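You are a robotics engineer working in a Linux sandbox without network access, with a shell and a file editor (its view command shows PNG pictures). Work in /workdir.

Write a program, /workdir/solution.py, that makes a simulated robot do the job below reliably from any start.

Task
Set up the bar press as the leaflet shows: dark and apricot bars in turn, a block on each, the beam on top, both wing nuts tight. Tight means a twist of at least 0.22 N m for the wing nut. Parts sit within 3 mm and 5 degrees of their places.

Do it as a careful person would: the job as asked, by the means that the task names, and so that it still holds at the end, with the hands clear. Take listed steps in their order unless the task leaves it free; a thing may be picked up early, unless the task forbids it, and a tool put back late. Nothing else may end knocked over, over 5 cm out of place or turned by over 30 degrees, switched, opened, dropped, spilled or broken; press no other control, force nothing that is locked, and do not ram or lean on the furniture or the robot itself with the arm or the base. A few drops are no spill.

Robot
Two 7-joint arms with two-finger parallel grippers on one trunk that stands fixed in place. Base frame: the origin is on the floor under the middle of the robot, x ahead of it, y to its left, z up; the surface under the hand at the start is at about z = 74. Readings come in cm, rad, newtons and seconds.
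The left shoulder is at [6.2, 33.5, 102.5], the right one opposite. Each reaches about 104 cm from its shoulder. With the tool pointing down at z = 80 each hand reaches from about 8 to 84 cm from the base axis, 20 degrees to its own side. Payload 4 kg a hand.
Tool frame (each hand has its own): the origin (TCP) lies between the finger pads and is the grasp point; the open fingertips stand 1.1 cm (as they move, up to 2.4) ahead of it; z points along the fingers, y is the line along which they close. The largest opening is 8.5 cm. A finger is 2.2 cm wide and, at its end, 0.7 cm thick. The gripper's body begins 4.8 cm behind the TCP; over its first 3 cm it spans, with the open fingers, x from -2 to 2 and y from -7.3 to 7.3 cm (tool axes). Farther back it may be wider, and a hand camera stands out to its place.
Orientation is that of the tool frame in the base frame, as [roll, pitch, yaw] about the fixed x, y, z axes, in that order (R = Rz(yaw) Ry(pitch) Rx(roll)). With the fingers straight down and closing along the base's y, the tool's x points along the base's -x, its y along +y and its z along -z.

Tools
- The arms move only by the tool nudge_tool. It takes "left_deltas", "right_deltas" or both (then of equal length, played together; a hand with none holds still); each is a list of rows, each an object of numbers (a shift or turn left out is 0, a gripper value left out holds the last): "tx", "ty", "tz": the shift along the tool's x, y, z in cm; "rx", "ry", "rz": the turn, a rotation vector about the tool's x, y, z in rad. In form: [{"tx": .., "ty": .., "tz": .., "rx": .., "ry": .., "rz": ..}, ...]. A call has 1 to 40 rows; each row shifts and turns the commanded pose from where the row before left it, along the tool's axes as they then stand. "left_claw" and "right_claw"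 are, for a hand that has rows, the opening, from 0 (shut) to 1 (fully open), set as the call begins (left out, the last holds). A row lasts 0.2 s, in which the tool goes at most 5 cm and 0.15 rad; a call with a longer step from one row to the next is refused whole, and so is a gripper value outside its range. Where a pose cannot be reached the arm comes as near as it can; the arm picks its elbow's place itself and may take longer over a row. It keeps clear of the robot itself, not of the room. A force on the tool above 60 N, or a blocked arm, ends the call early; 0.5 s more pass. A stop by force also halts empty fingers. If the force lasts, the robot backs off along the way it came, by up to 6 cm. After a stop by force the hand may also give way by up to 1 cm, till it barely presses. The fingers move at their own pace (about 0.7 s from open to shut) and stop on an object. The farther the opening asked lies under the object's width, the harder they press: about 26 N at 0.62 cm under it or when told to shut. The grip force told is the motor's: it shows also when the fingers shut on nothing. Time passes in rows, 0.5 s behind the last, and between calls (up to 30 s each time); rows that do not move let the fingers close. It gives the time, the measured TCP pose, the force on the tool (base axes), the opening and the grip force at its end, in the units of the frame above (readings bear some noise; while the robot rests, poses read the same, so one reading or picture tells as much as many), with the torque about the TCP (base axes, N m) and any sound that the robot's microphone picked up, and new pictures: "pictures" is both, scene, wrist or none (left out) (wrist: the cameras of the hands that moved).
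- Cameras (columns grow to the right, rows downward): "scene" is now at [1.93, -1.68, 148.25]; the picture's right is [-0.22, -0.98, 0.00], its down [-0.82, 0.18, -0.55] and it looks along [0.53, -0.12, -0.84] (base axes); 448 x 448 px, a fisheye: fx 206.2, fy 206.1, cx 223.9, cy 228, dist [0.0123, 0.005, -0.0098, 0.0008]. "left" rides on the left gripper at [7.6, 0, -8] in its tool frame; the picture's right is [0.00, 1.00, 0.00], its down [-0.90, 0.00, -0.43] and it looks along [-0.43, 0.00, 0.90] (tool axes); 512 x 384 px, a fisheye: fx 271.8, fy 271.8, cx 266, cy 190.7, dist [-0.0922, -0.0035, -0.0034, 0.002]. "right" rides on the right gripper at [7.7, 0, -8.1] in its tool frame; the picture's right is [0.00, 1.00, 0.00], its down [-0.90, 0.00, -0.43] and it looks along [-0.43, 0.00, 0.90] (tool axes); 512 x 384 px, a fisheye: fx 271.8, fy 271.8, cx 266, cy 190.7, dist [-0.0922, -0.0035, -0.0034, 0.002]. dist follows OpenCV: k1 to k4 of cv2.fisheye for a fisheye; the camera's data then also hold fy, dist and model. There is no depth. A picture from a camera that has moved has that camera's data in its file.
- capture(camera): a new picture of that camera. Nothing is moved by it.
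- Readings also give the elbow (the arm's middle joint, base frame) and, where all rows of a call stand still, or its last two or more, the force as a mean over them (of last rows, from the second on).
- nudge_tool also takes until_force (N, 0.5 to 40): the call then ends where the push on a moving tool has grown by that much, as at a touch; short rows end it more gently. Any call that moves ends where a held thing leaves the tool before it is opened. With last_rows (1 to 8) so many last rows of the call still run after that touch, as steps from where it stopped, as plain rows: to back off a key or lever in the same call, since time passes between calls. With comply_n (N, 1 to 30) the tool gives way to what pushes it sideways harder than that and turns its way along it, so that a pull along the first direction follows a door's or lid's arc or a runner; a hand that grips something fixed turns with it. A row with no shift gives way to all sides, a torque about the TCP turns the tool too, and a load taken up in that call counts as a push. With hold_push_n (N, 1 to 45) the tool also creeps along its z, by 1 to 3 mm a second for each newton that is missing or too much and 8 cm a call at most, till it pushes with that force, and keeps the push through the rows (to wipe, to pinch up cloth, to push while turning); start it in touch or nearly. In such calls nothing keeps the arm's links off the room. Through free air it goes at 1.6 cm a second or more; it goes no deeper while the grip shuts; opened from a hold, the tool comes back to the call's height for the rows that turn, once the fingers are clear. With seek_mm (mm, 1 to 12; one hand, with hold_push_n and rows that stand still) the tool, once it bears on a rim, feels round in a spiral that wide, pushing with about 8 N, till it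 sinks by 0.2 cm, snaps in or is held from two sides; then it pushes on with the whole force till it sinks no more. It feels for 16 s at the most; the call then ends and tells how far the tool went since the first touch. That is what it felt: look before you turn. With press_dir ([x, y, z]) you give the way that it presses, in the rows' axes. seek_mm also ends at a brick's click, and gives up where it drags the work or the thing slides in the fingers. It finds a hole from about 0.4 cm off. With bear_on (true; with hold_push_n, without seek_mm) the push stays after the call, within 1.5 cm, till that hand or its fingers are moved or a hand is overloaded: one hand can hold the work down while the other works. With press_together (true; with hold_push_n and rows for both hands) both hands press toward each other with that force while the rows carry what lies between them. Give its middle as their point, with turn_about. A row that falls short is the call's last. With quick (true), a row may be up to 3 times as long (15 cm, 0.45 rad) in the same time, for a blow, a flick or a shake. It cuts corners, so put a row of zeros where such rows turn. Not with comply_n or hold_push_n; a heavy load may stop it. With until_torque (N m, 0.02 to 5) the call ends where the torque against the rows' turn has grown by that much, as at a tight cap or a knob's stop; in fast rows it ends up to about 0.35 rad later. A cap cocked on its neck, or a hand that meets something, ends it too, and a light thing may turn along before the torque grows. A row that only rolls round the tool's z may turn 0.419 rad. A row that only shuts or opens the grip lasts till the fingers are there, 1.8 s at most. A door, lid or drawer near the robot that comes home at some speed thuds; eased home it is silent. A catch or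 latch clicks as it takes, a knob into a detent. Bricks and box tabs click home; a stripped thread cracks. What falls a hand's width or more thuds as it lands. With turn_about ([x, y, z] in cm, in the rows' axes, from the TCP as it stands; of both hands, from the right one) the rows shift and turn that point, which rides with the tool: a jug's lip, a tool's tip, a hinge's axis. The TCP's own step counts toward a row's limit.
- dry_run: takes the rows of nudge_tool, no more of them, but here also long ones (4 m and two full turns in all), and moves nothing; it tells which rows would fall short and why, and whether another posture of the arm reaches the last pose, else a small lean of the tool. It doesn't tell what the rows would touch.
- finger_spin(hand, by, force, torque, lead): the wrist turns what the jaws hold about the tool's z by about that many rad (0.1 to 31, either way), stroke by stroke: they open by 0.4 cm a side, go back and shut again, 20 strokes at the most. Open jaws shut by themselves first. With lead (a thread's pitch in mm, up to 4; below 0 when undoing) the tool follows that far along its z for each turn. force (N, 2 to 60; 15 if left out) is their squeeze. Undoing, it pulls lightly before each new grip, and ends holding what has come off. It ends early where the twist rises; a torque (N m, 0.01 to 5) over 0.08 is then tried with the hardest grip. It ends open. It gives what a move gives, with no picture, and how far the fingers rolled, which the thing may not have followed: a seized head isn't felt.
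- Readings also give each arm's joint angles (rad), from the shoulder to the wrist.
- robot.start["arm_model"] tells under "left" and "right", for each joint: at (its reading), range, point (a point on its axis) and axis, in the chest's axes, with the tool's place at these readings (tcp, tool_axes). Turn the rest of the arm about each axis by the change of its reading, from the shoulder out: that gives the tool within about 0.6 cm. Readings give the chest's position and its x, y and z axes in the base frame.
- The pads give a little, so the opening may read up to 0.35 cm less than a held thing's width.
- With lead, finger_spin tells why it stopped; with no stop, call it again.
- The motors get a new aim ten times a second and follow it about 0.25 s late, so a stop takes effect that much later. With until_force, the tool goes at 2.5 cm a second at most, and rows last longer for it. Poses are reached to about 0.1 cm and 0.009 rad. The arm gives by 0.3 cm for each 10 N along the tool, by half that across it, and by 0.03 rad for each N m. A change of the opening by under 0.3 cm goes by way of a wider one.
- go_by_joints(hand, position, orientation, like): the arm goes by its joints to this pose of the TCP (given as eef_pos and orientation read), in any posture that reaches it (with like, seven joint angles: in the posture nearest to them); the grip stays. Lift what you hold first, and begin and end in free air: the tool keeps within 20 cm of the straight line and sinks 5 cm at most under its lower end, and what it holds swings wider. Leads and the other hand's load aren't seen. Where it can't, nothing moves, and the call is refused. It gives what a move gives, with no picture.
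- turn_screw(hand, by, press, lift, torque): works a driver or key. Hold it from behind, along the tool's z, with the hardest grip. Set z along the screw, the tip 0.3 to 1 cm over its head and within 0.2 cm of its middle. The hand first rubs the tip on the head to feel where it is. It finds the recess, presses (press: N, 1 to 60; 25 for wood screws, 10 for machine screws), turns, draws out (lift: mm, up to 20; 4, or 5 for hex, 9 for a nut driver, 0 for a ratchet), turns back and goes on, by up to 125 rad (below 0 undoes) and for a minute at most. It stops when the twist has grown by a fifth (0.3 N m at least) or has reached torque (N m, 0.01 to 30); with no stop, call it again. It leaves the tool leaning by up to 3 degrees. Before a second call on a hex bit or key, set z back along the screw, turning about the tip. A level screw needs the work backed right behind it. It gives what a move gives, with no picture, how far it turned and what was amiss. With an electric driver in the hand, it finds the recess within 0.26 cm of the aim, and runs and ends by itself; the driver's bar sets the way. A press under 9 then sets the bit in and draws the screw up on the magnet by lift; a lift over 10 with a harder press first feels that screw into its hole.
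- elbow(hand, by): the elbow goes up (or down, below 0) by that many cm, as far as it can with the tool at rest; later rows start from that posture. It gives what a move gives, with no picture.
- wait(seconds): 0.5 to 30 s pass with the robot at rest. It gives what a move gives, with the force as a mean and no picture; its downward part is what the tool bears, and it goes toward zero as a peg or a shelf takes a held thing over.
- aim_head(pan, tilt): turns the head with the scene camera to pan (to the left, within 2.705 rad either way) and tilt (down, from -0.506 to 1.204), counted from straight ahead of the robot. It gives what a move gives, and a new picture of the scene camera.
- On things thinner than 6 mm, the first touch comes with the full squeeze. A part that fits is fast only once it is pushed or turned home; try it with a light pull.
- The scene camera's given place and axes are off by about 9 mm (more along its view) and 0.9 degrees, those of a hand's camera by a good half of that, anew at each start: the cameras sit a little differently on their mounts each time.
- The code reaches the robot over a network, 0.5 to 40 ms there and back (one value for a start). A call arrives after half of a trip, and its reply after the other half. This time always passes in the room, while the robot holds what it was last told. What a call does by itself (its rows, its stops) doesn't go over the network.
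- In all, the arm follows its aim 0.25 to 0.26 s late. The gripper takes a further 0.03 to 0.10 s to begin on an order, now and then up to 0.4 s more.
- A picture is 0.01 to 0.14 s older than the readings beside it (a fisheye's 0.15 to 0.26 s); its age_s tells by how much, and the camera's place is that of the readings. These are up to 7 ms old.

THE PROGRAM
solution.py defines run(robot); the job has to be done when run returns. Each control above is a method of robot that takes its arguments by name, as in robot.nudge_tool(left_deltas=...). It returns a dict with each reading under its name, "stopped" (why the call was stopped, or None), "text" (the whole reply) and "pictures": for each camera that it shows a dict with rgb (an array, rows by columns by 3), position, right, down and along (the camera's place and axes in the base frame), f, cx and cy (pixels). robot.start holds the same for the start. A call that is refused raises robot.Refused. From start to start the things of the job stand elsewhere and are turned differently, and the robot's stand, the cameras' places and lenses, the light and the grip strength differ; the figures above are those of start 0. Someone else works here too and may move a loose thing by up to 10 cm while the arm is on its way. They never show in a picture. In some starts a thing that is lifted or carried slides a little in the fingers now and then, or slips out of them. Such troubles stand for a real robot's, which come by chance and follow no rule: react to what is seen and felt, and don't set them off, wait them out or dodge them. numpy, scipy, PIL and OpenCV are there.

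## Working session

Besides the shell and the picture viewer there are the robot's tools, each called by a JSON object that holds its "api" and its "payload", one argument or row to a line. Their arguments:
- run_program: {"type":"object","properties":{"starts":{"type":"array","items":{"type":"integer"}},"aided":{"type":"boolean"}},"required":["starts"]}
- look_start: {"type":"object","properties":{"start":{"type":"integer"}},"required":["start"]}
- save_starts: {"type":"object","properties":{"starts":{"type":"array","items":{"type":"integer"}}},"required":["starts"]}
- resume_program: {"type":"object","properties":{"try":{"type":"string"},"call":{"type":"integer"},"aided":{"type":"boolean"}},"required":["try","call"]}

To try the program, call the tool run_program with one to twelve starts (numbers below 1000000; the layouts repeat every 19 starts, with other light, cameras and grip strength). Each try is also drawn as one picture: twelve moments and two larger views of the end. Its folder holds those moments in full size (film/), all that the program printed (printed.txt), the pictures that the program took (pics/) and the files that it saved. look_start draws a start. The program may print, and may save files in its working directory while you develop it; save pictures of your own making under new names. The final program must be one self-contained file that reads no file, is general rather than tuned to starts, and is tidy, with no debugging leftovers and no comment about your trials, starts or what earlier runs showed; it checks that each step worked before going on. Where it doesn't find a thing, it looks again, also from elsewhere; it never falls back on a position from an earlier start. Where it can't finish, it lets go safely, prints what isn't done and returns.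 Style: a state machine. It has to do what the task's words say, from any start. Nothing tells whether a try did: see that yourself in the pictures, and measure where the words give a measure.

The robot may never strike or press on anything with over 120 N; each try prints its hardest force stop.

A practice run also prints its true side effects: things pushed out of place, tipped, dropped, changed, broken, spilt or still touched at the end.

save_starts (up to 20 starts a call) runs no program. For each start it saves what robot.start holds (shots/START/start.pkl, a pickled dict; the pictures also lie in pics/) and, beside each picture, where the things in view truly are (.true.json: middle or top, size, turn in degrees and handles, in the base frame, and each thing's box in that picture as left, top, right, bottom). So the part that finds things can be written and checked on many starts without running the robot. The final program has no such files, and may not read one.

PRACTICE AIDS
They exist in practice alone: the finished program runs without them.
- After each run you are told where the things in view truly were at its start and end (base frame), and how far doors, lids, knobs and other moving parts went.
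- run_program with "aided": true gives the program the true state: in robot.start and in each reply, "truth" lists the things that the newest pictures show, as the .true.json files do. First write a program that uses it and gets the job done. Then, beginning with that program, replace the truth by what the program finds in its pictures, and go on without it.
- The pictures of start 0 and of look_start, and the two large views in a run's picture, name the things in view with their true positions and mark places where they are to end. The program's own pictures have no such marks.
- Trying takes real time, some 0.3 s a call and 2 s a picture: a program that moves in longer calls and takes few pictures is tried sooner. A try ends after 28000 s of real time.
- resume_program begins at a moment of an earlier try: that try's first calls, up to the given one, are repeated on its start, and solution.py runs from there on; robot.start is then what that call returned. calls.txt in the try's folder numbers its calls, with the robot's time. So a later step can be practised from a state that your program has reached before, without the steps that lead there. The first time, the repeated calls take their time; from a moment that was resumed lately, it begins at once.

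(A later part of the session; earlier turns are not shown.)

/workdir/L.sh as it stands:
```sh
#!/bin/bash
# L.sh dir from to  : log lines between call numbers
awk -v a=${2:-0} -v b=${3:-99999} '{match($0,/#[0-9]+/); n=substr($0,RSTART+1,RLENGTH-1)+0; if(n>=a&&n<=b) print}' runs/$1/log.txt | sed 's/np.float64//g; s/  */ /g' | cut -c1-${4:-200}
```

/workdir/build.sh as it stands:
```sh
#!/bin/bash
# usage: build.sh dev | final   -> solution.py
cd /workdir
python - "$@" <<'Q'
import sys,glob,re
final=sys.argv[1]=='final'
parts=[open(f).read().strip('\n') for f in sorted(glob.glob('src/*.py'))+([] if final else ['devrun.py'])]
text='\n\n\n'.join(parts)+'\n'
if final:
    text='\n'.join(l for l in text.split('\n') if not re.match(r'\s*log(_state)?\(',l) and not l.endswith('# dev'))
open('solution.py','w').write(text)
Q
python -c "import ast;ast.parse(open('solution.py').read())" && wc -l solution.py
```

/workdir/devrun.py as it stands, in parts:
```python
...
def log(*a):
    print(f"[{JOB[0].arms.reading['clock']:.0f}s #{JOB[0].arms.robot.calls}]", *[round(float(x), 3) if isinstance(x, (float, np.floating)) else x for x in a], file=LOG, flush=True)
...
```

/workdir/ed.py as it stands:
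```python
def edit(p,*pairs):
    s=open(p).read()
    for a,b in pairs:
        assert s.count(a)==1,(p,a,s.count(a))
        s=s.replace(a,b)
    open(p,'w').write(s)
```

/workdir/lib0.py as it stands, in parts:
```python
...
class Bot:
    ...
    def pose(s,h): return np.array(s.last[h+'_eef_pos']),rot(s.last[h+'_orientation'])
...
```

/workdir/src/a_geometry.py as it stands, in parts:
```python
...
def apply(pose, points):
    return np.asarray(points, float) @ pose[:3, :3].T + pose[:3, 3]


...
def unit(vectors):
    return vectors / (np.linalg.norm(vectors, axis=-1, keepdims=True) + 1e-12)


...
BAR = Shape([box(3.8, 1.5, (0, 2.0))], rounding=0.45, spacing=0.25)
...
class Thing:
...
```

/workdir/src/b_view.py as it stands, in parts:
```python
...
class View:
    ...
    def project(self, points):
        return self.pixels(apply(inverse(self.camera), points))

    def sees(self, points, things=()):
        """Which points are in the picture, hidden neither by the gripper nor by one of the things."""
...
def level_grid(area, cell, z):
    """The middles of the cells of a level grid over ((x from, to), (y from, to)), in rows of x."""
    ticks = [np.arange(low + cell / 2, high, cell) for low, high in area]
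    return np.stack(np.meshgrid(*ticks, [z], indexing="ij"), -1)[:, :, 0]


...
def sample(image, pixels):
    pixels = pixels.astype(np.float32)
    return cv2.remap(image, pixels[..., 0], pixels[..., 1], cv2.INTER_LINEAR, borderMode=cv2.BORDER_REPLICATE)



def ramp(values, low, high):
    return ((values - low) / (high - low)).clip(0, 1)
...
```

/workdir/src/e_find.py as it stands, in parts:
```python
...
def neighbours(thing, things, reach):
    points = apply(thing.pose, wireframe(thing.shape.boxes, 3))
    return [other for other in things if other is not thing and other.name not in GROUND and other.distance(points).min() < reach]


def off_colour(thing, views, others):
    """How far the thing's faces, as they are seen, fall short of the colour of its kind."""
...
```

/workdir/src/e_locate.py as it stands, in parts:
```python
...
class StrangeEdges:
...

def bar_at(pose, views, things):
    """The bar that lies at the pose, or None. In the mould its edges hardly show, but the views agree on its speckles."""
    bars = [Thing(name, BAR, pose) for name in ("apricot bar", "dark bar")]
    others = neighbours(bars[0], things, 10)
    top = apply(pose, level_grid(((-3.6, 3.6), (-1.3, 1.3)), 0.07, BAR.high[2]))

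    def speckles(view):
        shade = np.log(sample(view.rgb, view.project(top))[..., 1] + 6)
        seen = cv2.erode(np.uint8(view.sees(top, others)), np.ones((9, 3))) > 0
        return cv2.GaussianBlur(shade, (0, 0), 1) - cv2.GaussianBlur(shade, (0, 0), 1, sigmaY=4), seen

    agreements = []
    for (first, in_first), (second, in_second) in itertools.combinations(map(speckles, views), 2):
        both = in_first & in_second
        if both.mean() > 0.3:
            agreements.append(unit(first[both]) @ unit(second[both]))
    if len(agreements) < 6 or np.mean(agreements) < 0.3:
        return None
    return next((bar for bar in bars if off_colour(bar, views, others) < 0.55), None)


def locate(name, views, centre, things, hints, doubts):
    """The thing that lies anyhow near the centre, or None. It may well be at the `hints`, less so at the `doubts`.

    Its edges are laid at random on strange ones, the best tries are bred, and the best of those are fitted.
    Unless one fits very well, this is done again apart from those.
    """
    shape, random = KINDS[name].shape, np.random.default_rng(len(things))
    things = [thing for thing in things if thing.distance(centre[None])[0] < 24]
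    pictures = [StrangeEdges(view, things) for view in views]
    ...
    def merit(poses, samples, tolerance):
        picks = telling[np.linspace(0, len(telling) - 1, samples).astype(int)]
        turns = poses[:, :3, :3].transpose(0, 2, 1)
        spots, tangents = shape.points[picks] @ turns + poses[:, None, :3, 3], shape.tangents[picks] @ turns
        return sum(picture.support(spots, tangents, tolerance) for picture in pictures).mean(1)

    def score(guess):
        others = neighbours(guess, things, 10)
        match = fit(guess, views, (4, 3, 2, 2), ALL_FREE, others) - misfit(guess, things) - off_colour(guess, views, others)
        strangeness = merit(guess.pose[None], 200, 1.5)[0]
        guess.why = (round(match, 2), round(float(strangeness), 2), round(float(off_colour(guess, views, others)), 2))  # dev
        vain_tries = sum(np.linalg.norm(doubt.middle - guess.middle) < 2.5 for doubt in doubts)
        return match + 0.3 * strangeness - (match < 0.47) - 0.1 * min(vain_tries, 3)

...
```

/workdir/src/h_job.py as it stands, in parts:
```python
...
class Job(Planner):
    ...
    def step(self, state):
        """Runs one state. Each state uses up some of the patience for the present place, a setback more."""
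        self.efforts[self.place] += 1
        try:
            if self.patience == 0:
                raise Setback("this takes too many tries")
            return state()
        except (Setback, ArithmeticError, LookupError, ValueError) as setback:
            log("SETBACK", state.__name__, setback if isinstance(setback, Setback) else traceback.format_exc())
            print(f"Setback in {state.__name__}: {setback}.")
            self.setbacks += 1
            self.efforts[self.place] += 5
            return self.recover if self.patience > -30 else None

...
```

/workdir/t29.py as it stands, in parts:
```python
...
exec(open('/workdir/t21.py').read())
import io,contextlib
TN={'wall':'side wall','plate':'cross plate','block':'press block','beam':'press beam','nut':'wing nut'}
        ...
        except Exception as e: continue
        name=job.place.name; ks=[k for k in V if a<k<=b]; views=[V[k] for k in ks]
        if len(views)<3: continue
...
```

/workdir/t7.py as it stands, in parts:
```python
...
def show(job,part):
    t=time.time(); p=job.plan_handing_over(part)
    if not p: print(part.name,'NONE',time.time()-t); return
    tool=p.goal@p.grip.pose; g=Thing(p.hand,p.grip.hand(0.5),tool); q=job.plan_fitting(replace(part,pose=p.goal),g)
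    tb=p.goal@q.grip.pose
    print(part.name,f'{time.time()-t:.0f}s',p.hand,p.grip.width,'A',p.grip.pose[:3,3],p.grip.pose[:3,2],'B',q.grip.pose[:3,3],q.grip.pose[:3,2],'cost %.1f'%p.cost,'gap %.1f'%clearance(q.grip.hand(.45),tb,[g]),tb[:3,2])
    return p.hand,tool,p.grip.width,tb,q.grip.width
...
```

```bash
cd /workdir; ./L.sh 041_start72 283 380 200 | grep -v "parked\|elbow" | head -40; python - <<'E'
from ed import edit
s=open('src/e_locate.py').read()
a=s.index('def bar_at('); b=s.index('def locate(')
s=s[:a]+'''def speckle_match(bar, views, others):
    """How well the views agree on the speckles of a bar's upper face."""
    half, up = (BAR.high - BAR.low) / 2, np.abs(bar.pose[2, 1:3]).argmax() + 1
    face = level_grid((half[[0, 3 - up], None] - 0.2) * (-1, 1), 0.07, half[up] * np.sign(bar.pose[2, up]))
    face = apply(bar.pose, face[..., [0, 3 - up, up]] + BAR.middle)

    def speckles(view):
        shade = np.log(sample(view.rgb, view.project(face))[..., 1] + 6)
        seen = cv2.erode(np.uint8(view.sees(face, others)), np.ones((9, 3))) > 0
        return cv2.GaussianBlur(shade, (0, 0), 1) - cv2.GaussianBlur(shade, (0, 0), 1, sigmaY=4), seen

    matches = []
    for (first, in_first), (second, in_second) in itertools.combinations(map(speckles, views), 2):
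        both = in_first & in_second
        if both.mean() > 0.3:
            matches.append(unit(first[both]) @ unit(second[both]))
    return np.mean(matches) if len(matches) >= 6 else 0.0


def bar_at(pose, views, things):
    """The bar that lies at the pose, or None. This goes by its speckles, since in the mould its edges hardly show."""
    bars = [Thing(name, BAR, pose) for name in ("apricot bar", "dark bar")]
    others = neighbours(bars[0], things, 10)
    return next((bar for bar in bars if off_colour(bar, views, others) < 0.55 and speckle_match(bar, views, others) > 0.3), None)


'''+s[b:]
open('src/e_locate.py','w').write(s)
edit('src/e_locate.py',('''        strangeness = merit(guess''','''        if shape is BAR:
            match += max(0, speckle_match(guess, views, others) - 0.2)
        strangeness = merit(guess'''),("round(float(off_colour(guess, views, others)), 2))","round(float(off_colour(guess, views, others)), 2), round(float(shape is BAR and speckle_match(guess, views, others)), 2))"))
E
sed -i 's/        name=job.place.name; ks=/        if os.environ.get("ONLY","") not in job.place.name: continue\n        name=job.place.name; ks=/; s/^import io,contextlib/import io,contextlib,os/' t29.py
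(ONLY=bar timeout 560 python t29.py runs/041_start72 runs/040_start63 runs/040_start65 > /tmp/a.txt 2>&1 &  ONLY=bar timeout 560 python t29.py runs/031_start19 runs/031_start28 runs/031_start29 runs/031_start31 runs/031_start32 runs/034_start20 runs/034_start50 > /tmp/b.txt 2>&1; wait); cat /tmp/a.txt /tmp/b.txt | cut -c1-190
```

```text
[467s #283] INJECT h
[479s #289] SETBACK align the dark bar has slipped out of the fingers
[479s #289] > recover
[480s #290] lost at [45.89 1.49 87. ]
[482s #291] > search
[508s #311] locate dark bar 1 [(22, 1.08, 0.78, 0.98, 0.0, [46.7, 1.4, 78.9]), (7, 1.07, 0.77, 0.98, 0.0, [46.4, 1.4, 78.9]), (3, 1.06, 0.76, 1.0, 0.0, [46.7, 1.4, 78.9])]
[508s #311] plan set down left 0.3 1.652 at [46.69 1.41 78.89] tilt 10.531 grip [-0. 0. 5.31] [ 0. 0. -1.]
[546s #315] hover 0.911 [-0.01 -0.01 0. ] False
[549s #317] at grip [ 0.01 0.02 -0.03] [ 0.7 -0.8 0.2] 
[550s #318] closed [ 0.02 0.03 -0.04] [0.3 0.2 0.2] 0.29 21.0
[552s #319] > set_down
[562s #322] set down [ 0.17 -0.09 -0.06] [42.62 31.94 75.4 ] 1.0
[564s #324] > search
[587s #342] locate dark bar 1 [(34, 1.24, 0.87, 1.22, 0.0, [46.7, 1.5, 78.8]), (30, 1.23, 0.86, 1.22, 0.0, [46.7, 1.5, 78.8]), (2, 1.22, 0.85, 1.23, 0.0, [46.7, 1.5, 78.8])]
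[587s #342] > reach_seat
[618s #346] pressed -0.026
[628s #353] inspect plate left [0.79 0.52] moved by [ 0.09 -0.11 0. ]
[628s #353] plan fit left 0.3 1.808 at [42.72 31.83 77.2 ] tilt 0.0 grip [-0. 0. 5.31] [ 0. 0. -1.]
[634s #357] hover 0.843 [-0.15 -0.02 0. ] False
[637s #359] at grip [-0.01 -0.05 0.12] [ 0.5 0.6 -0.1] 
[638s #360] closed [-0.02 -0.05 0.13] [ 0.9 -0.5 -0.3] 0.26 20.6
[648s #366] load 0.875 [-0.02 0.48 -0.01] [ 0. -0.03 2.97]
[648s #366] base 0.804 [-0.31 0.46 0. ] 0.332
[648s #366] wall [ 0.11 -0.05 -0. ] 0.868
[648s #366] wall [ 0.15 0.2 -0. ] -0.442
[653s #371] settled (0, 0) [ 0.31 -0.02 38.1 ] [ 1. -0. 2.] [ 0.1 0.4 -0.4] False 0.26
[654s #372] entered [ 0.41 -0.25 29.5 ] [ 2. -0. 2.] [-0.8 -0.9 -0.1] False 0.26
[659s #373] seated [-0.29 -0.37 0.6 ] [ 2. -0. 2.] [-0.5 -0.1 0.2] True 0.26
[665s #377] pressed -0.014
041_start72 291 dark bar ok -> ok 0s 1.08 None [[46.7, 1.4, 78.8]]
041_start72 324 dark bar ok -> ok 0s 1.24 None [[46.7, 1.4, 78.8]]
041_start72 401 apricot bar MISS -> ok 0s -0.43 None [[46.8, -2.1, 78.8]]
041_start72 443 apricot bar WRONG -> ok 0s 0.87 None [[46.8, -2.1, 78.8]]
041_start72 523 apricot bar MISS -> ok 31s 0.58 (28, 1.14, 0.85, 0.95, 0.0, 0.59, [46.9, -2.7, 80.8]) [[46.8, -2.1, 78.8], [46.8, -2.2, 80.8]]
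041_start72 564 apricot bar MISS -> ok 34s 0.63 (16, 0.91, 0.66, 0.82, 0.0, 0.38, [46.9, -2.5, 81.1]) [[46.8, -2.1, 78.8], [46.8, -2.2, 80.8]]
041_start72 587 apricot bar ok -> ok 24s 0.95 (16, 1.59, 1.25, 1.16, 0.0, 0.74, [46.7, -2.3, 80.9]) [[46.8, -2.1, 78.8], [46.8, -2.2, 80.8]]
041_start72 683 apricot bar MISS -> ok 16s 0.64 (2, 1.37, 1.06, 1.03, 0.0, 0.71, [46.9, -2.4, 80.9]) [[46.8, -2.0, 78.8], [46.9, -2.2, 80.8]]
041_start72 726 apricot bar MISS -> ok 33s 0.48 (20, 1.15, 0.91, 0.79, 0.0, 0.57, [46.9, -2.4, 80.9]) [[46.8, -2.0, 78.8], [46.9, -2.2, 80.8]]
041_start72 748 apricot bar WRONG -> WRONG 34s 0.83 (1, 0.99, 0.8, 0.63, 0.0, 0.45, [46.8, -2.1, 81.0]) [[46.8, -2.0, 78.8]]
040_start63 394 dark bar ok -> ok 14s 1.14 (13, 1.38, 0.95, 1.45, 0.0, 0.63, [53.7, -14.6, 77.2]) [[53.5, -14.5, 77.3]]
040_start63 459 apricot bar ok -> ok 17s 1.14 (4, 1.79, 1.37, 1.39, 0.0, 0.85, [46.1, 3.8, 80.9]) [[46.1, 3.8, 80.9]]
040_start63 556 dark bar ok -> ok 11s 1.3 (4, 1.61, 1.06, 1.85, 0.0, 0.52, [30.4, -32.2, 76.4]) [[30.4, -32.2, 76.4]]
040_start65 261 dark bar ok -> ok 31s 1.14 (32, 1.44, 1.13, 1.05, 0.0, 0.51, [41.4, 11.3, 78.8]) [[41.7, 11.3, 78.8]]
040_start65 310 apricot bar WRONG -> WRONG 18s 1.47 (2, 2.07, 1.4, 2.22, 0.0, 0.8, [59.5, 7.1, 75.0]) []
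031_start28 462 dark bar none -> none 23s -0.43 (1, -0.46, 0.08, 1.54, 0.0, 0.08, [60.8, 24.9, 76.1]) []
031_start28 547 dark bar none -> none 25s -1.26 (23, -1.04, -0.55, 1.71, 0.9, 0.1, [78.5, 15.1, 79.2]) []
031_start28 601 dark bar none -> none 28s -0.33 (35, -0.72, -0.08, 1.19, 0.0, -0.01, [60.8, 26.0, 76.0]) []
031_start28 686 apricot bar WRONG -> none 30s 0.9 (28, -0.59, 0.11, 1.0, 0.36, 0.05, [56.4, 3.2, 81.0]) []
031_start28 714 apricot bar WRONG -> MISS 44s 1.1 (24, -0.52, 0.03, 1.49, 0.36, 0.05, [57.0, 1.8, 80.9]) [[56.9, 1.8, 78.8]]
031_start28 780 apricot bar WRONG -> none 37s 1.19 (8, -0.13, 0.25, 2.07, 0.26, 0.03, [57.1, 2.1, 80.6]) []
031_start28 810 apricot bar WRONG -> none 46s 1.02 (35, -0.47, 0.13, 1.33, 0.39, 0.01, [57.3, 3.3, 81.2]) []
031_start28 831 apricot bar WRONG -> none 40s 1.44 (21, -0.6, -0.01, 1.38, 0.22, -0.0, [57.6, 2.6, 80.0]) []
031_start28 895 apricot bar none -> none 27s -0.91 (15, -0.7, -0.31, 2.04, 0.85, 0.14, [63.0, 1.1, 79.3]) []
031_start31 344 dark bar ok -> ok 9s 1.24 (0, 1.52, 0.94, 1.92, 0.0, 0.48, [49.7, -43.2, 75.0]) [[49.7, -43.2, 75.0]]
031_start32 292 dark bar ok -> ok 1s 1.08 None [[56.8, 6.5, 78.8]]
031_start32 339 apricot bar ok -> ok 12s 1.38 (2, 1.93, 1.42, 1.72, 0.0, 0.76, [60.5, -15.2, 77.5]) [[60.5, -15.2, 77.5]]
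031_start32 405 dark bar ok -> ok 0s 0.82 None [[56.7, -0.8, 78.8]]
031_start32 454 apricot bar ok -> ok 9s 1.64 (5, 2.34, 1.52, 2.71, 0.0, 0.9, [40.4, 36.5, 76.4]) [[40.4, 36.5, 76.4]]
034_start50 298 dark bar ok -> ok 14s 1.44 (0, 1.47, 0.81, 2.21, 0.0, 0.26, [59.3, -8.9, 76.6]) [[59.3, -8.9, 76.4]]
```

```bash
cd /workdir; cat src/a_geometry.py src/f_grips.py
```

```text
"""Set up the bar press: side walls, cross plates, bars, blocks, beam and wing nuts.

Lengths are in cm, angles in rad, forces in N. A pose is a 4 x 4 matrix in the robot's base frame.
"""
import contextlib
import functools
import itertools
from collections import Counter
from dataclasses import dataclass, replace

import cv2
import numpy as np
from scipy.spatial import cKDTree
from scipy.spatial.distance import cdist
from scipy.spatial.transform import Rotation

HANDS = ("left", "right")
SIDES = {"left": 1, "right": -1}
FULL_OPENING = 8.5
TABLE_Z = 74.0
MAT_Z = 75.4
FREE_AIR_Z = 87.5
ROOM_LEFT_OF_MAT = 55.0
WORK_AREA = ((15.0, 92.0), (-70.0, 62.0))

# The press, measured from the middle of the base's top face; x runs along the grooves.
BASE_HEIGHT = 2.35
GROOVE_Y = 4.5
GROOVE_DEPTH = 0.95
SLOT_PITCH = 3.55
MOULD_TOP = 3.45
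STUD_X = 10.8
SHOULDER_TOP = 5.6
STUD_TOP = 8.2


# ---------------------------------------------------------------- poses

def shift(x=0.0, y=0.0, z=0.0):
    pose = np.eye(4)
    pose[:3, 3] = x, y, z
    return pose


def turn(x=0.0, y=0.0, z=0.0):
    """The turn given by a rotation vector."""
    pose = np.eye(4)
    pose[:3, :3] = cv2.Rodrigues(np.array([x, y, z], float))[0]
    return pose


def small_step(vector):
    return shift(*vector[:3]) @ turn(*vector[3:])


def inverse(pose):
    result = np.eye(4)
    result[:3, :3] = pose[:3, :3].T
    result[:3, 3] = -pose[:3, 3] @ pose[:3, :3]
    return result


def apply(pose, points):
    return np.asarray(points, float) @ pose[:3, :3].T + pose[:3, 3]


def rotation_vector(pose):
    return Rotation.from_matrix(pose[:3, :3]).as_rotvec()


def gap(a, b):
    """Distance and angle between two poses."""
    step = inverse(a) @ b
    return np.linalg.norm(step[:3, 3]), np.linalg.norm(rotation_vector(step))


def heading(pose):
    return np.arctan2(pose[1, 0], pose[0, 0])


def unit(vectors):
    return vectors / (np.linalg.norm(vectors, axis=-1, keepdims=True) + 1e-12)


def wrap(angle):
    return (angle + np.pi) % (2 * np.pi) - np.pi


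HALF_TURN = turn(z=np.pi)
FINGERS_DOWN = turn(y=np.pi)


# ---------------------------------------------------------------- shapes

def box(x, y, z):
    """A box from three (low, high) spans; a single number is a half width about zero."""
    return np.array([(-s, s) if np.isscalar(s) else sorted(s) for s in (x, y, z)], float).T


def ray_hits(boxes, origin, rays, reach=np.inf):
    """Which rays from the origin meet one of the boxes within `reach` ray lengths."""
    scale = 1 / np.where(np.abs(rays) < 1e-9, 1e-9, rays)
    hit = np.zeros(rays.shape[:-1], bool)
    for low, high in boxes:
        a, b = (low - origin) * scale, (high - origin) * scale
        enter, leave = np.minimum(a, b).max(-1), np.maximum(a, b).min(-1)
        hit |= (enter < leave) & (leave > 0) & (enter < reach)
    return hit


def box_distance(boxes, points):
    """Distance of each point from the nearest box, below zero inside one."""
    out = np.maximum(boxes[:, None, 0] - points, points - boxes[:, None, 1])
    return (np.linalg.norm(np.maximum(out, 0), axis=-1) + np.minimum(out.max(-1), 0)).min(0)


def wireframe(boxes, spacing):
    """Points along the edges of the boxes."""
    points = []
    for low, high in boxes:
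        for k in range(3):
            ticks = [np.linspace(low[i], high[i], 2 + (i == k) * int((high[i] - low[i]) / spacing)) for i in range(3)]
            points.append(np.stack(np.meshgrid(*ticks), -1).reshape(-1, 3))
    return np.concatenate(points)


class Shape:
    """A rigid thing made of boxes, with sample points along its outer edges.

    `lines` are lists of points, joined by further edges. `bulk` are boxes that hide things
    and are in the way, but have no edges of their own. `rounding` is the radius of the edges.
    """

    def __init__(self, boxes, lines=(), bulk=(), rounding=0.0, spacing=0.4):
        self.rounding = rounding
        self.boxes = np.array(list(boxes) + list(bulk))
        self.low, self.high = self.boxes[:, 0].min(0), self.boxes[:, 1].max(0)
        self.middle = (self.low + self.high) / 2
        self.corners, self.wire = np.unique(wireframe(self.boxes, 1e3), axis=0), wireframe(self.boxes, spacing)
        samples = [s for b in boxes for s in self._box_edges(b, spacing)]
        for a, b in (pair for line in lines for pair in zip(np.array(line), np.array(line)[1:])):
            count = max(1, round(np.linalg.norm(b - a) / spacing))
            samples += [(a + (b - a) * (k + 0.5) / count, unit(b - a), np.zeros((2, 3))) for k in range(count)]
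        self.points, self.tangents, self.faces = (np.array([each[k] for each in samples], float) for k in range(3))

    def _box_edges(self, bounds, spacing):
        """Yields point, tangent and the two vectors that lead across the faces beside the edge."""
        size, axes = bounds[1] - bounds[0], np.eye(3)
        for k, (i, j) in enumerate([(1, 2), (0, 2), (0, 1)]):
            count = max(2, int(size[k] / spacing))
            margin = min(0.15 + self.rounding, 0.35 * size[k])
            for side_i, side_j in itertools.product((0, 1), repeat=2):
                out_i, out_j = axes[i] * (2 * side_i - 1), axes[j] * (2 * side_j - 1)
                corner = axes[i] * bounds[side_i, i] + axes[j] * bounds[side_j, j]
                for along in np.linspace(bounds[0, k] + margin, bounds[1, k] - margin, count):
                    point = corner + axes[k] * along
                    beside = point + 0.02 * np.array([out_i - out_j, out_j - out_i, out_i + out_j])
                    if box_distance(self.boxes, beside).min() > 0:
                        yield point, axes[k], np.array([-out_i * size[i], -out_j * size[j]])


class Rack(Shape):
    """A block with slits along x in which parts stand. Its sizes in x and y are half sizes."""

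    def __init__(self, slits, slit_width, length, width, floor, top):
        self.slits = slits
        cuts = [-width] + [y + side * slit_width for y in slits for side in (-1, 1)] + [width]
        ribs = [box(length, span, (floor, top)) for span in zip(cuts[::2], cuts[1::2])]
        super().__init__([box(length, width, (0, floor))] + ribs)


def circle(x, z, radius):
    return [(x + radius * np.cos(a), radius * np.sin(a), z) for a in np.linspace(0, 2 * np.pi, 25)]


def base_shape():
    top, sides = (-GROOVE_DEPTH, 0), (-1, 1)
    boxes = [box(12.8, 6.6, (-BASE_HEIGHT, -GROOVE_DEPTH)), box(8.86, GROOVE_Y - 0.56, top)]
    boxes += [box(8.86, (s * (GROOVE_Y + 0.56), s * 6.6), top) for s in sides]
    boxes += [box((s * 8.86, s * 12.8), 6.6, top) for s in sides]
    posts = [box((s * STUD_X - r, s * STUD_X + r), r, (0, height))
             for s in sides for r, height in ((0.8, SHOULDER_TOP), (0.4, STUD_TOP))]
    return Shape(boxes, bulk=posts, spacing=0.6)


def wall_shape():
    """The slots are on the side of -y."""
    cuts = [-8.8] + [k * SLOT_PITCH + s * 0.205 for k in range(-2, 3) for s in (-1, 1)] + [8.8]
    ribs = [box(span, (-0.5, -0.08), (0, 4.4)) for span in zip(cuts[::2], cuts[1::2])]
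    return Shape([box(8.8, (-0.08, 0.5), (0, 4.4))] + ribs)


def nut_shape():
    """The wings stand out along x."""
    wing = [(0.95, 0.15), (2.0, 1.05), (2.12, 1.85), (1.85, 2.25), (1.4, 2.3), (1.05, 1.9), (0.85, 1.1)]
    lines = [[(s * x, y, z) for x, z in wing] for s in (-1, 1) for y in (-0.18, 0.18)]
    lines += [circle(0, z, radius) for z in (0, 1.05) for radius in (0.44, 0.86)]
    bulk = [box(x, y, (0, 1.05)) for x, y in ((0.82, 0.3), (0.62, 0.62), (0.3, 0.82))]
    bulk += [box((s * 0.95, s * 2.0), 0.18, (1.05, 2.15)) for s in (-1, 1)]
    return Shape([], lines, bulk, spacing=0.15)


BASE = base_shape()
NUT = nut_shape()
WALL = wall_shape()
PLATE = Shape([box(4.35, 0.15, (0, 3.6))], spacing=0.25)
RACKS = {WALL: Rack((-2.4, 2.4), 0.55, 5.0, 4.1, 0.5, 1.6), PLATE: Rack(3.4 * np.arange(-2, 3), 0.22, 2.8, 7.8, 0.4, 1.4)}
BAR = Shape([box(3.8, 1.5, (0, 2.0))], rounding=0.45, spacing=0.25)
BLOCK = Shape([box(3.9, 1.55, (0, 1.6)), box(2.55, 0.8, (1.6, 3.6))], spacing=0.25)
BEAM = Shape([box(12.6, 1.4, (0, 1.6))], [circle(s * STUD_X, 1.6, 0.46) for s in (-1, 1)])
LEAFLET = Shape([box(21, (0, 0.1), (0, 29.7))], bulk=[box(20.9, (0.1, 8), (0, 29.6))], spacing=1.5)
MAT = Shape([box(42, 18, (-1.4, 0))], spacing=1.5)
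TRAY = Shape([box(12, 5.75, (0, 0.4))] + [box(12, (s * 5.35, s * 5.75), (0.4, 1.2)) for s in (-1, 1)]
             + [box((s * 11.6, s * 12), 5.35, (0.4, 1.2)) for s in (-1, 1)], spacing=0.8)


def fingertip_reach(opening):
    """How far the fingertips stand ahead of the TCP: they swing on links."""
    return np.sqrt(5.67 ** 2 - (opening / 2 - 0.55) ** 2) - 3.2


def finger_boxes(opening, closing_to=None):
    """The fingers at this opening, with their tips as far ahead as they will be once they close."""
    tip, inner = fingertip_reach(closing_to or opening), opening / 2
    steps = [(1.1, 0.7, 0, 0.4), (1.1, 1.25, 0.4, 3.8), (1.9, 1.5, 3.8, 7.0), (1.4, 3.1, 4.2, 5.6),
             (1.4, 3.1 + 0.3 * (4.25 - inner), 5.6, 7.0)]
    return np.array([box(width, (s * inner, s * (inner + thick)), (tip - far, tip - near))
                     for width, thick, near, far in steps for s in (-1, 1)])


def palm_boxes(opening):
    return np.array([box(2.0, 6.4 + 0.9 * opening / FULL_OPENING, (-10, -4.8)), box(4.0, 4.4, (-16, -7.8))])


WRIST_BOXES = np.array([box((3.6, 10.7), 2.9, (-13.4, -6.1)), box(5.2, 5.2, (-36, -13.6))])


@dataclass(eq=False)
class Thing:
    name: str
    shape: Shape
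    pose: np.ndarray

    @property
    def middle(self):
        return apply(self.pose, self.shape.middle)

    def distance(self, points, plumb=False):
        """How far each point is from the thing; with `plumb`, as seen from above."""
        if plumb:
            heights = np.linspace(lowest(self.shape, self.pose) + 0.2, highest(self.shape, self.pose) - 0.2, 3)
            return np.min([self.distance(points * (1, 1, 0) + (0, 0, z)) for z in heights], axis=0)
        return box_distance(self.shape.boxes, apply(inverse(self.pose), points))


SHOULDER_BAR = Thing("shoulder bar", Shape([], bulk=[box((-3, 14), 42, (84, 89.7))], spacing=2), np.eye(4))
TABLE = Thing("table", Shape([], bulk=[box((19, 120), 90, (70, TABLE_Z))], spacing=50), np.eye(4))


def clearance(shape, pose, things):
    """How near a shape at that pose comes to any of the things, up to 3 cm; below zero if it cuts into one."""
    wire, nearest = apply(pose, shape.wire), 3.0
    low, high = wire.min(0) - nearest, wire.max(0) + nearest
    for thing in things:
        corners = apply(thing.pose, thing.shape.corners)
        if (corners.min(0) < high).all() and (corners.max(0) > low).all():
            close = wire[((wire > corners.min(0) - nearest) & (wire < corners.max(0) + nearest)).all(1)]
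            nearest = thing.distance(close).min(initial=nearest)
            if nearest < 0:
                break
            edges = apply(inverse(pose) @ thing.pose, thing.shape.wire)
            edges = edges[((edges > shape.low - nearest) & (edges < shape.high + nearest)).all(1)]
            nearest = box_distance(shape.boxes, edges).min(initial=nearest)
    return nearest


@functools.cache
def hand_shape(opening=FULL_OPENING, closing_to=None):
    return Shape([], bulk=[*finger_boxes(opening, closing_to), *palm_boxes(opening), *WRIST_BOXES], spacing=0.5)


def lowest(shape, pose):
    return (shape.corners @ pose[2, :3]).min() + pose[2, 3]


def highest(shape, pose):
    return (shape.corners @ pose[2, :3]).max() + pose[2, 3]
# ---------------------------------------------------------------- grips and places

@dataclass(eq=False)
class Grip:
    """The tool's pose in a thing's frame, the width between the pads, and how awkward the grip is.

    The open fingers leave `play` on each side. With a `cant`, the hand comes that much askew and the thing
    straightens between the closing pads.
    """
    pose: np.ndarray
    width: float
    cost: float
    play: float = 0.45
    cant: np.ndarray = None

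    def on(self, thing):
        """The tool's pose for taking the thing."""
        return thing.pose @ (self.pose if self.cant is None else self.cant @ self.pose)

    def hand(self, gap_each_side):
        return hand_shape(self.opening(gap_each_side), self.width)

    def opening(self, gap_each_side):
        return min(self.width + 2 * gap_each_side, FULL_OPENING)

    def spans(self, opening):
        """Whether shut fingers that stand at this opening have the thing between them."""
        return -min(0.45, 0.6 * self.width) < opening - self.width < 0.25


def grips(point, across, width, depths, degrees, sideways=(0,), cost=0.0):
    """Grips that close along the y of the axes `across` and come at the point from above or at an angle about that y.

    The fingertips pass the point by one of the `depths`; `sideways` shifts the point along x.
    """
    return [Grip(shift(x) @ shift(*point) @ across @ turn(z=flip) @ turn(y=np.radians(angle)) @ FINGERS_DOWN
                 @ shift(z=depth - fingertip_reach(width)), width, cost + 1.5 * (depths[0] - depth) + 0.25 * abs(x))
            for x in sideways for flip in (0, np.pi) for angle in degrees for depth in depths]


ALONG_X, ALONG_Y, ALONG_Z = turn(z=np.pi / 2), np.eye(4), turn(x=np.pi / 2)
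LEANS = (0, -7, 7, -15, 15, -25, 25, -35, 35)
ALL_ROUND = range(-180, 180, 10)
FITTING_GRIPS = {
    WALL: grips((0, 0, 3.3), ALONG_Y, 1.0, [0.75], LEANS),
    PLATE: grips((0, 0, 2.6), ALONG_Y, 0.3, [0.85, 0.5, -0.25], LEANS, (0, -2.3, 2.3)),
    BAR: grips((0, 0, 1.5), ALONG_Y, 3.0, [0.6, 0.3], LEANS, (0, -1.6, 1.6)),
    BLOCK: grips((0, 0, 2.9), ALONG_Y, 1.6, [1.0, 0.5], LEANS),
    BEAM: grips((0, 0, 0.9), ALONG_Y, 2.8, [0.65, 0.3], LEANS, (0, -3, 3, -6, 6))
    + [replace(grip, cant=shift(y=1.4 * side) @ turn(x=-angle * side) @ shift(y=-1.4 * side))
       for side in (-1, 1) for angle in (0.2, 0.28) for grip in grips((0, 0, 0.9), ALONG_Y, 2.8, [0.5], [0], cost=10 * angle)],
    NUT: grips((0, 0, 0.7), ALONG_Y, 1.75, [0.45], [0]),
}
OTHER_GRIPS = {
    WALL: grips((0, 0, 2.2), ALONG_Z, 4.4, [0.3, 0.1], ALL_ROUND, (0, -4, 4)),
    PLATE: grips((0, 0, 1.8), ALONG_Z, 3.6, [0.8, 0.05], ALL_ROUND, (0, -3, 3))
    + grips((0, 0, 1.8), ALONG_Y, 0.3, [0], ALL_ROUND[::2], (-3.4, 3.4))
    + grips((0, 0, 3.6), ALONG_Y, 0.3, [0.45], [0], (0, -2.3, 2.3), cost=2.5),
    BAR: grips((0, 0, 1), ALONG_X, 7.6, [0.5, 0.1, -0.3], ALL_ROUND, cost=0.5)
    + grips((0, 0, 1), ALONG_Y, 3.0, [0.5, 0.1, -0.3, -0.5], ALL_ROUND, (0, -2, 2))
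    + grips((0, 0, 1), ALONG_Z, 2.0, [0.5, 0, -0.5], ALL_ROUND, (0, -2, 2)),
    BLOCK: grips((0, 0, 0.9), ALONG_X, 7.8, [0.5, 0.1], ALL_ROUND, cost=0.7) + grips((0, 0, 2.9), ALONG_X, 5.1, [0.5, 0.1], ALL_ROUND)
    + grips((0, 0, 1.8), ALONG_Z, 3.6, [0.5, 0.1], ALL_ROUND, cost=0.5) + grips((0, 0, 0.9), ALONG_Y, 3.1, [0.5, 0.1], ALL_ROUND, cost=0.3),
    BEAM: grips((0, 0, 0.8), ALONG_Z, 1.6, [0.6], ALL_ROUND, (0, -5, 5))
    + grips((0, 0, 1.1), ALONG_Y, 2.8, [0.3, 0], ALL_ROUND, (0, -5, 5)),
    NUT: grips((0, 0, 0.7), ALONG_Y, 1.75, [0.3], LEANS) + grips((0, 0, 2.0), ALONG_Y, 0.36, [0.75, 0.5], LEANS, (-1.5, 1.5))
    + grips((0, 0, 0.52), ALONG_Z, 1.05, [-0.1, -0.25, -0.4], ALL_ROUND, (0, -0.4, 0.4)),
}
ALL_GRIPS = {shape: FITTING_GRIPS[shape] + OTHER_GRIPS[shape] for shape in FITTING_GRIPS}
TIGHT_GRIPS = {shape: [replace(grip, play=0.2) for grip in choices] for shape, choices in ALL_GRIPS.items()}
TIGHT_GRIPS[PLATE] = [replace(grip, play=0.2) for grip in
                      grips((0, 0, 1.8), ALONG_Z, 3.6, [0.4, 0.05], ALL_ROUND, np.linspace(-4.5, 4.5, 13))]
UPSIDE_DOWN = {shape: shift(z=shape.high[2]) @ turn(x=np.pi) for shape in (WALL, PLATE, BAR, BEAM)}


def same_poses(shape, pose):
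    """All the poses in which the shape looks as it does in this one."""
    if shape is WALL:
        return [pose, pose @ UPSIDE_DOWN[WALL] @ HALF_TURN]
    poses = [pose, pose @ HALF_TURN]
    return poses + [p @ UPSIDE_DOWN[shape] for p in poses if shape in UPSIDE_DOWN]


def right_way_up(thing):
    """The thing in the one of its like poses that is most upright."""
    return replace(thing, pose=max(same_poses(thing.shape, thing.pose), key=lambda pose: round(pose[2, 2], 3)))


def levelled(thing):
    """The thing laid exactly level on one of its faces, if it is all but so."""
    up = max(thing.pose[:3, :3].T, key=lambda axis: abs(axis[2]))
    pose = shift(*thing.middle) @ turn(*np.cross(up * np.sign(up[2]), (0, 0, 1))) @ shift(*-thing.middle) @ thing.pose
    return replace(thing, pose=pose) if np.abs(apply(pose - thing.pose, thing.shape.corners)).max() < 0.15 else thing


@dataclass(eq=False)
class Place:
    """Where a part goes, in the base's frame. It meets the press `entry` above its seat, and is let go up to `drop` above."""
    name: str
    seat: np.ndarray
    entry: float
    drop: float = 0.0
    part: Thing = None

    @property
    def dip(self):
        return 0.44 * (self.name == "wall")

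    @property
    def slant(self):
        return shift(x=-0.3) @ turn(y=0.05) if self.name == "wall" else np.eye(4)

    @property
    def probes(self):
        steps = (0, 0.06, -0.06, 0.12, -0.12, 0.18, -0.18)
        if self.name == "wall":
            return [(0, y) for y in steps]
        return sorted(itertools.product(steps, (0, 0.12, -0.12)), key=lambda probe: np.hypot(*probe))[:9]


def places():
    """The parts' places in the leaflet's order. The base's x points to the robot's left."""
    across, cells = turn(z=np.pi / 2), SLOT_PITCH * np.array([1.5, 0.5, -0.5, -1.5])
    return ([Place("wall", turn(z=yaw) @ shift(0, GROOVE_Y, -GROOVE_DEPTH), GROOVE_DEPTH) for yaw in (0, np.pi)]
            + [Place("plate", shift(k * SLOT_PITCH) @ across, MOULD_TOP) for k in (0, 1, -1, 2, -2)]
            + [Place(name, shift(x) @ across, MOULD_TOP, 3.0) for name, x in zip(["dark bar", "apricot bar"] * 2, cells)]
            + [Place("block", shift(x, 0, 2.0) @ across, MOULD_TOP - 2.0) for x in cells]
            + [Place("beam", shift(z=SHOULDER_TOP), STUD_TOP - SHOULDER_TOP)]
            + [Place("nut", shift(x, 0, SHOULDER_TOP + 1.6), STUD_TOP - SHOULDER_TOP - 1.6) for x in (-STUD_X, STUD_X)])


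@dataclass
class Transfer:
    """A way to move a thing: the hand, its grip, the pose in which the thing is let go, and what for.

    A thing that is dragged has the `path` of the fingertips, as a list of steps; one that is handed over
    has the other hand's transfer as `onward`.
    """
    thing: Thing
    hand: str
    grip: Grip
    goal: np.ndarray
    cost: float
    purpose: str = "fit"
    path: list = None
    onward: object = None
```

```bash
cd /workdir; cat src/d_arms.py; ./L.sh 041_start74 40 140 170 | grep -v "parked\|elbow" | grep -n "SETBACK\|examined\|plan\|lost\|locate\|closed" | head -30
```

```text
# ---------------------------------------------------------------- arms

class Setback(Exception):
    """A step did not work out; the text says how."""


class Kinematics:
    """One arm with its elbow on top, to tell beforehand which poses it reaches."""

    UPPER_ARM, FOREARM, WRIST_TO_TCP = 42.1, 31.4, 31.0

    def __init__(self, start, hand):
        model = start["arm_model"][hand]
        chest = shift(*start["chest position"])
        chest[:3, :3] = np.array(start["chest axes"]).T
        self.limits = np.array(model["range"])
        self.shoulder = apply(chest, [*model["point"][0][:2], model["point"][1][2]])
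        self.sense = np.sign(model["axis"][0][2])
        self.other_arm, self.leftmost = None, np.inf

    def wrist(self, pose):
        """The wrist as seen from the shoulder."""
        return pose[:3, 3] - self.WRIST_TO_TCP * pose[:3, 2] - self.shoulder

    def bearing(self, pose):
        x, y, _ = self.wrist(pose)
        return np.arctan2(y, x)

    def posture(self, pose):
        """The seven joint angles for a pose; the arm is stretched out if the pose is too far."""
        wrist, upper, fore = self.wrist(pose), self.UPPER_ARM, self.FOREARM
        bend = np.arccos(np.clip((wrist @ wrist - upper ** 2 - fore ** 2) / (2 * upper * fore), -1, 1))
        lean = np.arctan2(np.hypot(*wrist[:2]), wrist[2]) - np.arctan2(fore * np.sin(bend), upper + fore * np.cos(bend))
        hand = inverse(turn(z=self.bearing(pose)) @ turn(y=lean + bend)) @ pose @ HALF_TURN
        twist, flex, roll = np.arctan2(hand[1, 2], hand[0, 2]), np.arccos(hand[2, 2]), np.arctan2(hand[2, 1], -hand[2, 0])
        return np.array([self.sense * self.bearing(pose), lean, 0, bend, -self.sense * twist, flex, -self.sense * roll])

    def attitude(self, joints):
        """How the tool is turned in such a posture."""
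        bearing, _, _, _, twist, _, roll = self.sense * joints
        return turn(z=bearing) @ turn(y=joints[1] + joints[3]) @ turn(z=-twist) @ turn(y=joints[5]) @ turn(z=np.pi - roll)

    def skeleton(self, pose, joints):
        """Points along the middle of the arm and the hand."""
        bearing, lean = self.sense * joints[0], joints[1]
        elbow = self.UPPER_ARM * np.array([np.sin(lean) * np.cos(bearing), np.sin(lean) * np.sin(bearing), np.cos(lean)])
        knots = self.shoulder + np.array([np.zeros(3), elbow, self.wrist(pose), pose[:3, 3] - self.shoulder])
        return np.linspace(knots[:-1], knots[1:], 8).reshape(-1, 3)

    def spare(self, pose):
        """How much room the arm has left at the pose, in rad; below zero if it is too little."""
        joints = self.posture(pose)
        low = np.maximum(self.limits[:, 0] + 0.2, (-1.33, -9, -9, -9, -1.7, 0.2, -9))
        high = np.minimum(self.limits[:, 1] - (0, 0.2, 0, 0.05, 0, 0.1, 0.2), (1.33, 9, 9, 9, 1.7, 9, 9))
        spare = min((joints - low).min(), (high - joints).min())
        if spare <= 0:
            return spare
        skeleton = self.skeleton(pose, joints)
        return min(spare, (cdist(skeleton, self.other_arm).min() - 16) / 20, (self.leftmost - skeleton[:, 1].max()) / 20)

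    def within_reach(self, pose):
        """The pose, drawn level toward the shoulder as far as is needed to reach it easily."""
        wrist = self.wrist(pose)
        excess = np.hypot(*wrist[:2]) - np.sqrt(72.0 ** 2 - wrist[2] ** 2)
        return shift(*-max(excess, 0) * unit(wrist[:2])) @ pose


def tool_pose(position, yaw, pitch=0.0):
    """Fingers down with the camera toward `yaw`; a pitch above zero lifts the camera's view."""
    return shift(*position) @ turn(z=yaw + np.pi) @ turn(y=-pitch) @ FINGERS_DOWN


def view_pose(target, distance, yaw, slant=0.0):
    """The tool pose whose camera sees the target, clear of the fingers, `slant` off the vertical."""
    pose = tool_pose((0, 0, 0), yaw, slant - 0.26)
    pose[:3, 3] = target - apply(pose, (7.6 - 0.26 * distance, 0, 0.966 * distance - 8))
    return pose


class Arms:
    """The robot's two arms and hand cameras, with the newest readings."""

    MAX_ROWS = 40

    def __init__(self, robot):
        self.robot, self.reading = robot, dict(robot.start)
        self.kinematics = {hand: Kinematics(robot.start, hand) for hand in HANDS}
        self.given_mounts = {hand: inverse(self.pose(hand)) @ camera_pose(robot.start["pictures"][hand]) for hand in HANDS}
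        self.mounts = dict(self.given_mounts)

    def call(self, tool, **arguments):
        try:
            reply = getattr(self.robot, tool)(**arguments)
        except self.robot.Refused as refusal:
            raise Setback(f"{tool} was refused: {refusal}") from None
        self.reading.update(reply)
        return reply

    def pose(self, hand):
        pose = shift(*self.reading[f"{hand}_eef_pos"])
        pose[:3, :3] = Rotation.from_euler("xyz", self.reading[f"{hand}_orientation"]).as_matrix()
        return pose

    def joints(self, hand):
        return np.array(self.reading[f"{hand}_joint angles"])

    def elbow_swing(self, hand):
        """How far the upper arm is rolled from the posture with the elbow on top."""
        return abs(self.joints(hand)[2])

    def is_twisted(self, hand):
        return self.elbow_swing(hand) > 1 or abs(self.joints(hand)[4]) > 2.2

    def opening(self, hand):
        return self.reading[f"{hand}_grip_width"]

    def force(self, hand):
        return np.array(self.reading[f"{hand}_wrist_force"])

    def torque(self, hand):
        return np.array(self.reading[f"{hand}_ft_torque"])

    def wait(self, seconds=0.5):
        self.call("wait", seconds=seconds)

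    def look(self, *hands):
        """A picture from each of these hands, once the arms are at rest."""
        self.wait()
        return [View(self.robot.capture(camera=hand)["pictures"][hand], hand, self.pose(hand),
                     self.opening(hand), self.mounts) for hand in hands]

    def leg(self, hand, start, goal, speed):
        """Poses along a straight line, a row apart. A wide turn is made the way that the joints allow."""
        arm, swing = self.kinematics[hand], rotation_vector(inverse(start) @ goal)
        first, last = arm.posture(start), arm.posture(goal)
        first[6] = self.joints(hand)[6] + wrap(first[6] - self.joints(hand)[6])

        def pose_at(share):
            pose = arm.attitude(first + share * (last - first)) if np.linalg.norm(swing) > 0.3 else start @ turn(*share * swing)
            pose[:3, 3] = start[:3, 3] + share * (goal - start)[:3, 3]
            return pose

        distance, angle = 20 * np.max([gap(pose_at(k / 20), pose_at((k + 1) / 20)) for k in range(20)], axis=0)
        count = int(np.ceil(max(distance / speed, angle / min(0.14, 0.07 * speed), 1)))
        pace = np.minimum(np.arange(1, count + 4), np.arange(count + 3, 0, -1)).clip(max=3) if count > 2 else np.ones(count)
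        return [pose_at(share) for share in np.cumsum(pace) / pace.sum()]

    @staticmethod
    def row(step):
        values = np.r_[step[:3, 3], rotation_vector(step)]
        return dict(zip(("tx", "ty", "tz", "rx", "ry", "rz"), values.tolist()))

    def rows(self, poses):
        return [self.row(inverse(a) @ b) for a, b in zip(poses, poses[1:])]

    def nudge(self, rows, **options):
        """Plays the rows of each hand; tells why the robot stopped early, or None."""
        count = max(map(len, rows.values()))
        for first in range(0, count, self.MAX_ROWS):
            chunk = {f"{hand}_deltas": (steps + [{}] * count)[first:min(first + self.MAX_ROWS, count)]
                     for hand, steps in rows.items()}
            stopped = self.call("nudge_tool", **chunk, **options)["stopped"]
            if stopped:
                return stopped
        return None

    def move(self, routes, speed=4.5, **options):
        """Takes each hand along its list of poses, `speed` cm a row. A blocked arm goes back a little."""
        trails = {hand: [self.pose(hand)] for hand in routes}
        for hand, trail in trails.items():
            for goal in routes[hand]:
                trail += self.leg(hand, trail[-1], goal, speed)
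        stopped = self.nudge({hand: self.rows(trail) for hand, trail in trails.items()}, **options)
        for hand, trail in trails.items() if "blocked" in (stopped or "") else ():
            here = self.pose(hand)
            reached = np.argmin([np.dot(gap(here, pose), (1, 30)) for pose in trail])
            self.nudge({hand: self.rows([here] + self.leg(hand, here, trail[max(0, reached - 4)], 2))})
        return stopped

    def take_posture(self, hand, goal):
        """Goes to a pose in free air by the joints, which puts the elbow on top."""
        self.call("go_by_joints", hand=hand, position=goal[:3, 3].tolist(),
                  orientation=Rotation.from_matrix(goal[:3, :3]).as_euler("xyz").tolist(),
                  like=self.kinematics[hand].posture(goal).tolist())

    def settle(self, hand, goal, tip):
        """Goes to a pose close by, exactly for the point `tip` of the tool frame. Tells whether the way was free.

        The arm ignores tiny steps, so each correction rides on a larger one.
        """
        if self.move({hand: [goal]}, speed=0.5, until_force=4):
            return False
        for gain in (0.8, 0.6, 0.6, 0.6):
            error = rotation_vector(inverse(self.pose(hand)) @ goal)
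            if abs(error[2]) < 0.003 and np.linalg.norm(error) < 0.01:
                break
            self.nudge({hand: [self.row(turn(z=0.025)), self.row(turn(z=-0.025) @ turn(*gain * error))]}, until_force=4)
        for gain in (0.9, 0.7, 0.7, 0.7):
            error = apply(goal, tip) - apply(self.pose(hand), tip)
            if np.linalg.norm(error * (1, 1, 0.3)) < 0.03:
                break
            rows = self.steps(hand, gain * error + (0, 0, 0.4), 1) + self.steps(hand, (0, 0, -0.4), 0.2)
            if self.nudge({hand: rows}, until_force=4):
                return False
        return True

    def roll(self, hand, angle, step=0.4, **options):
        """Rolls the hand about its own axis, clockwise as seen from the wrist."""
        count = max(1, int(np.ceil(abs(angle) / step)))
        return self.nudge({hand: [{"rz": angle / count}] * count}, **options)

    def rolled(self, hand):
        """How far the last joint is rolled clockwise from the middle of its range."""
        return -self.kinematics[hand].sense * self.joints(hand)[6]

    def steps(self, hand, travel, length):
        """Rows of up to that length that shift the hand by a vector."""
        count = max(1, int(np.ceil(np.linalg.norm(travel) / length - 1e-6)))
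        return [self.row(shift(*np.array(travel) @ self.pose(hand)[:3, :3] / count))] * count

    def set_opening(self, hand, opening):
        self.nudge({hand: [{}]}, **claw(hand, opening))

    def body(self, hand):
        """The hand as a thing that is in the way."""
        return Thing(hand, hand_shape(round(self.opening(hand), 1)), self.pose(hand))


def claw(hand, opening):
    return {} if opening is None else {f"{hand}_claw": float(np.clip(opening / FULL_OPENING, 0, 1))}


def other_hand(hand):
    return HANDS[1 - HANDS.index(hand)]
14:[100s #47] plan fit left 1.0 0.002 at [51.16 27.03 78.1 ] tilt 0.0 grip [-0. 0. 5.02] [ 0. 0. -1.]
17:[115s #54] closed [ 0.05 -0.03 0.04] [ 0.6 0.4 -0.1] 1.01 27.8
18:[117s #55] SETBACK pick the wall has slipped out of the fingers
20:[118s #56] lost at [51.22 27.05 81.62]
22:[141s #76] locate wall 0 [(3, 1.58, 0.87, 2.35, 0.0, [47.2, 27.0, 76.6]), (5, 1.57, 0.87, 2.35, 0.0, [47.2, 27.0, 76.6]), (2, 1.57, 0.87, 2.35, 0.0, [47.2, 27.0, 76.6])]
27:[163s #82] plan fit left 1.0 0.002 at [55.93 27.2 78.1 ] tilt 0.0 grip [ 0. -0. 5.02] [-0. 0. -1.]
30:[178s #89] closed [-0.07 0.01 -0.03] [-0.6 0.1 -0.4] 0.99 28.1
34:[195s #98] SETBACK insert the wall met the press too early
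39:[241s #121] examined 3 0.976 [ 0.13 -0. 1.33] [-0. -0.01 0. ]
41:[241s #121] plan fit left 1.0 0.01 at [41.68 -3.08 93.35] tilt 46.1 grip [-0.22 -0.02 6.38] [ 0.01 -0. -1. ]
```

```bash
cd /workdir; python - <<'E'
from ed import edit
edit('src/b_view.py',("borderMode=cv2.BORDER_REPLICATE)\n\n\n\n","borderMode=cv2.BORDER_REPLICATE)\n\n\n"))
edit('src/h_job.py',("LookupError, ValueError) as setback","LookupError, ValueError, cv2.error) as setback"))
E
./build.sh final; python lint.py; grep -n "log(\|# dev\|traceback\|open(\|truth" solution.py; python - <<'E'
s=open('/workdir/solution.py').read()
print('\n\n\n\n' in s, max(map(len,s.split('\n'))))
E
cp solution.py v/final_042.py; rm -rf /tmp/src_bak11; cp -r src /tmp/src_bak11
```

```text
2264 solution.py
unused ['run', '_']
undefined set()
white {'ruddy'}
bluish {'ruddy', 'light'}
busy {'warm', 'ruddy'}
long lines 12 140
339:            logs = np.log(self.rgb + 6)
905:        before, within, after = np.log(sample(view.rgb, view.project(spots))[..., 1] + 6)
1052:        shade = np.log(sample(view.rgb, view.project(face))[..., 1] + 6)
False 140
```

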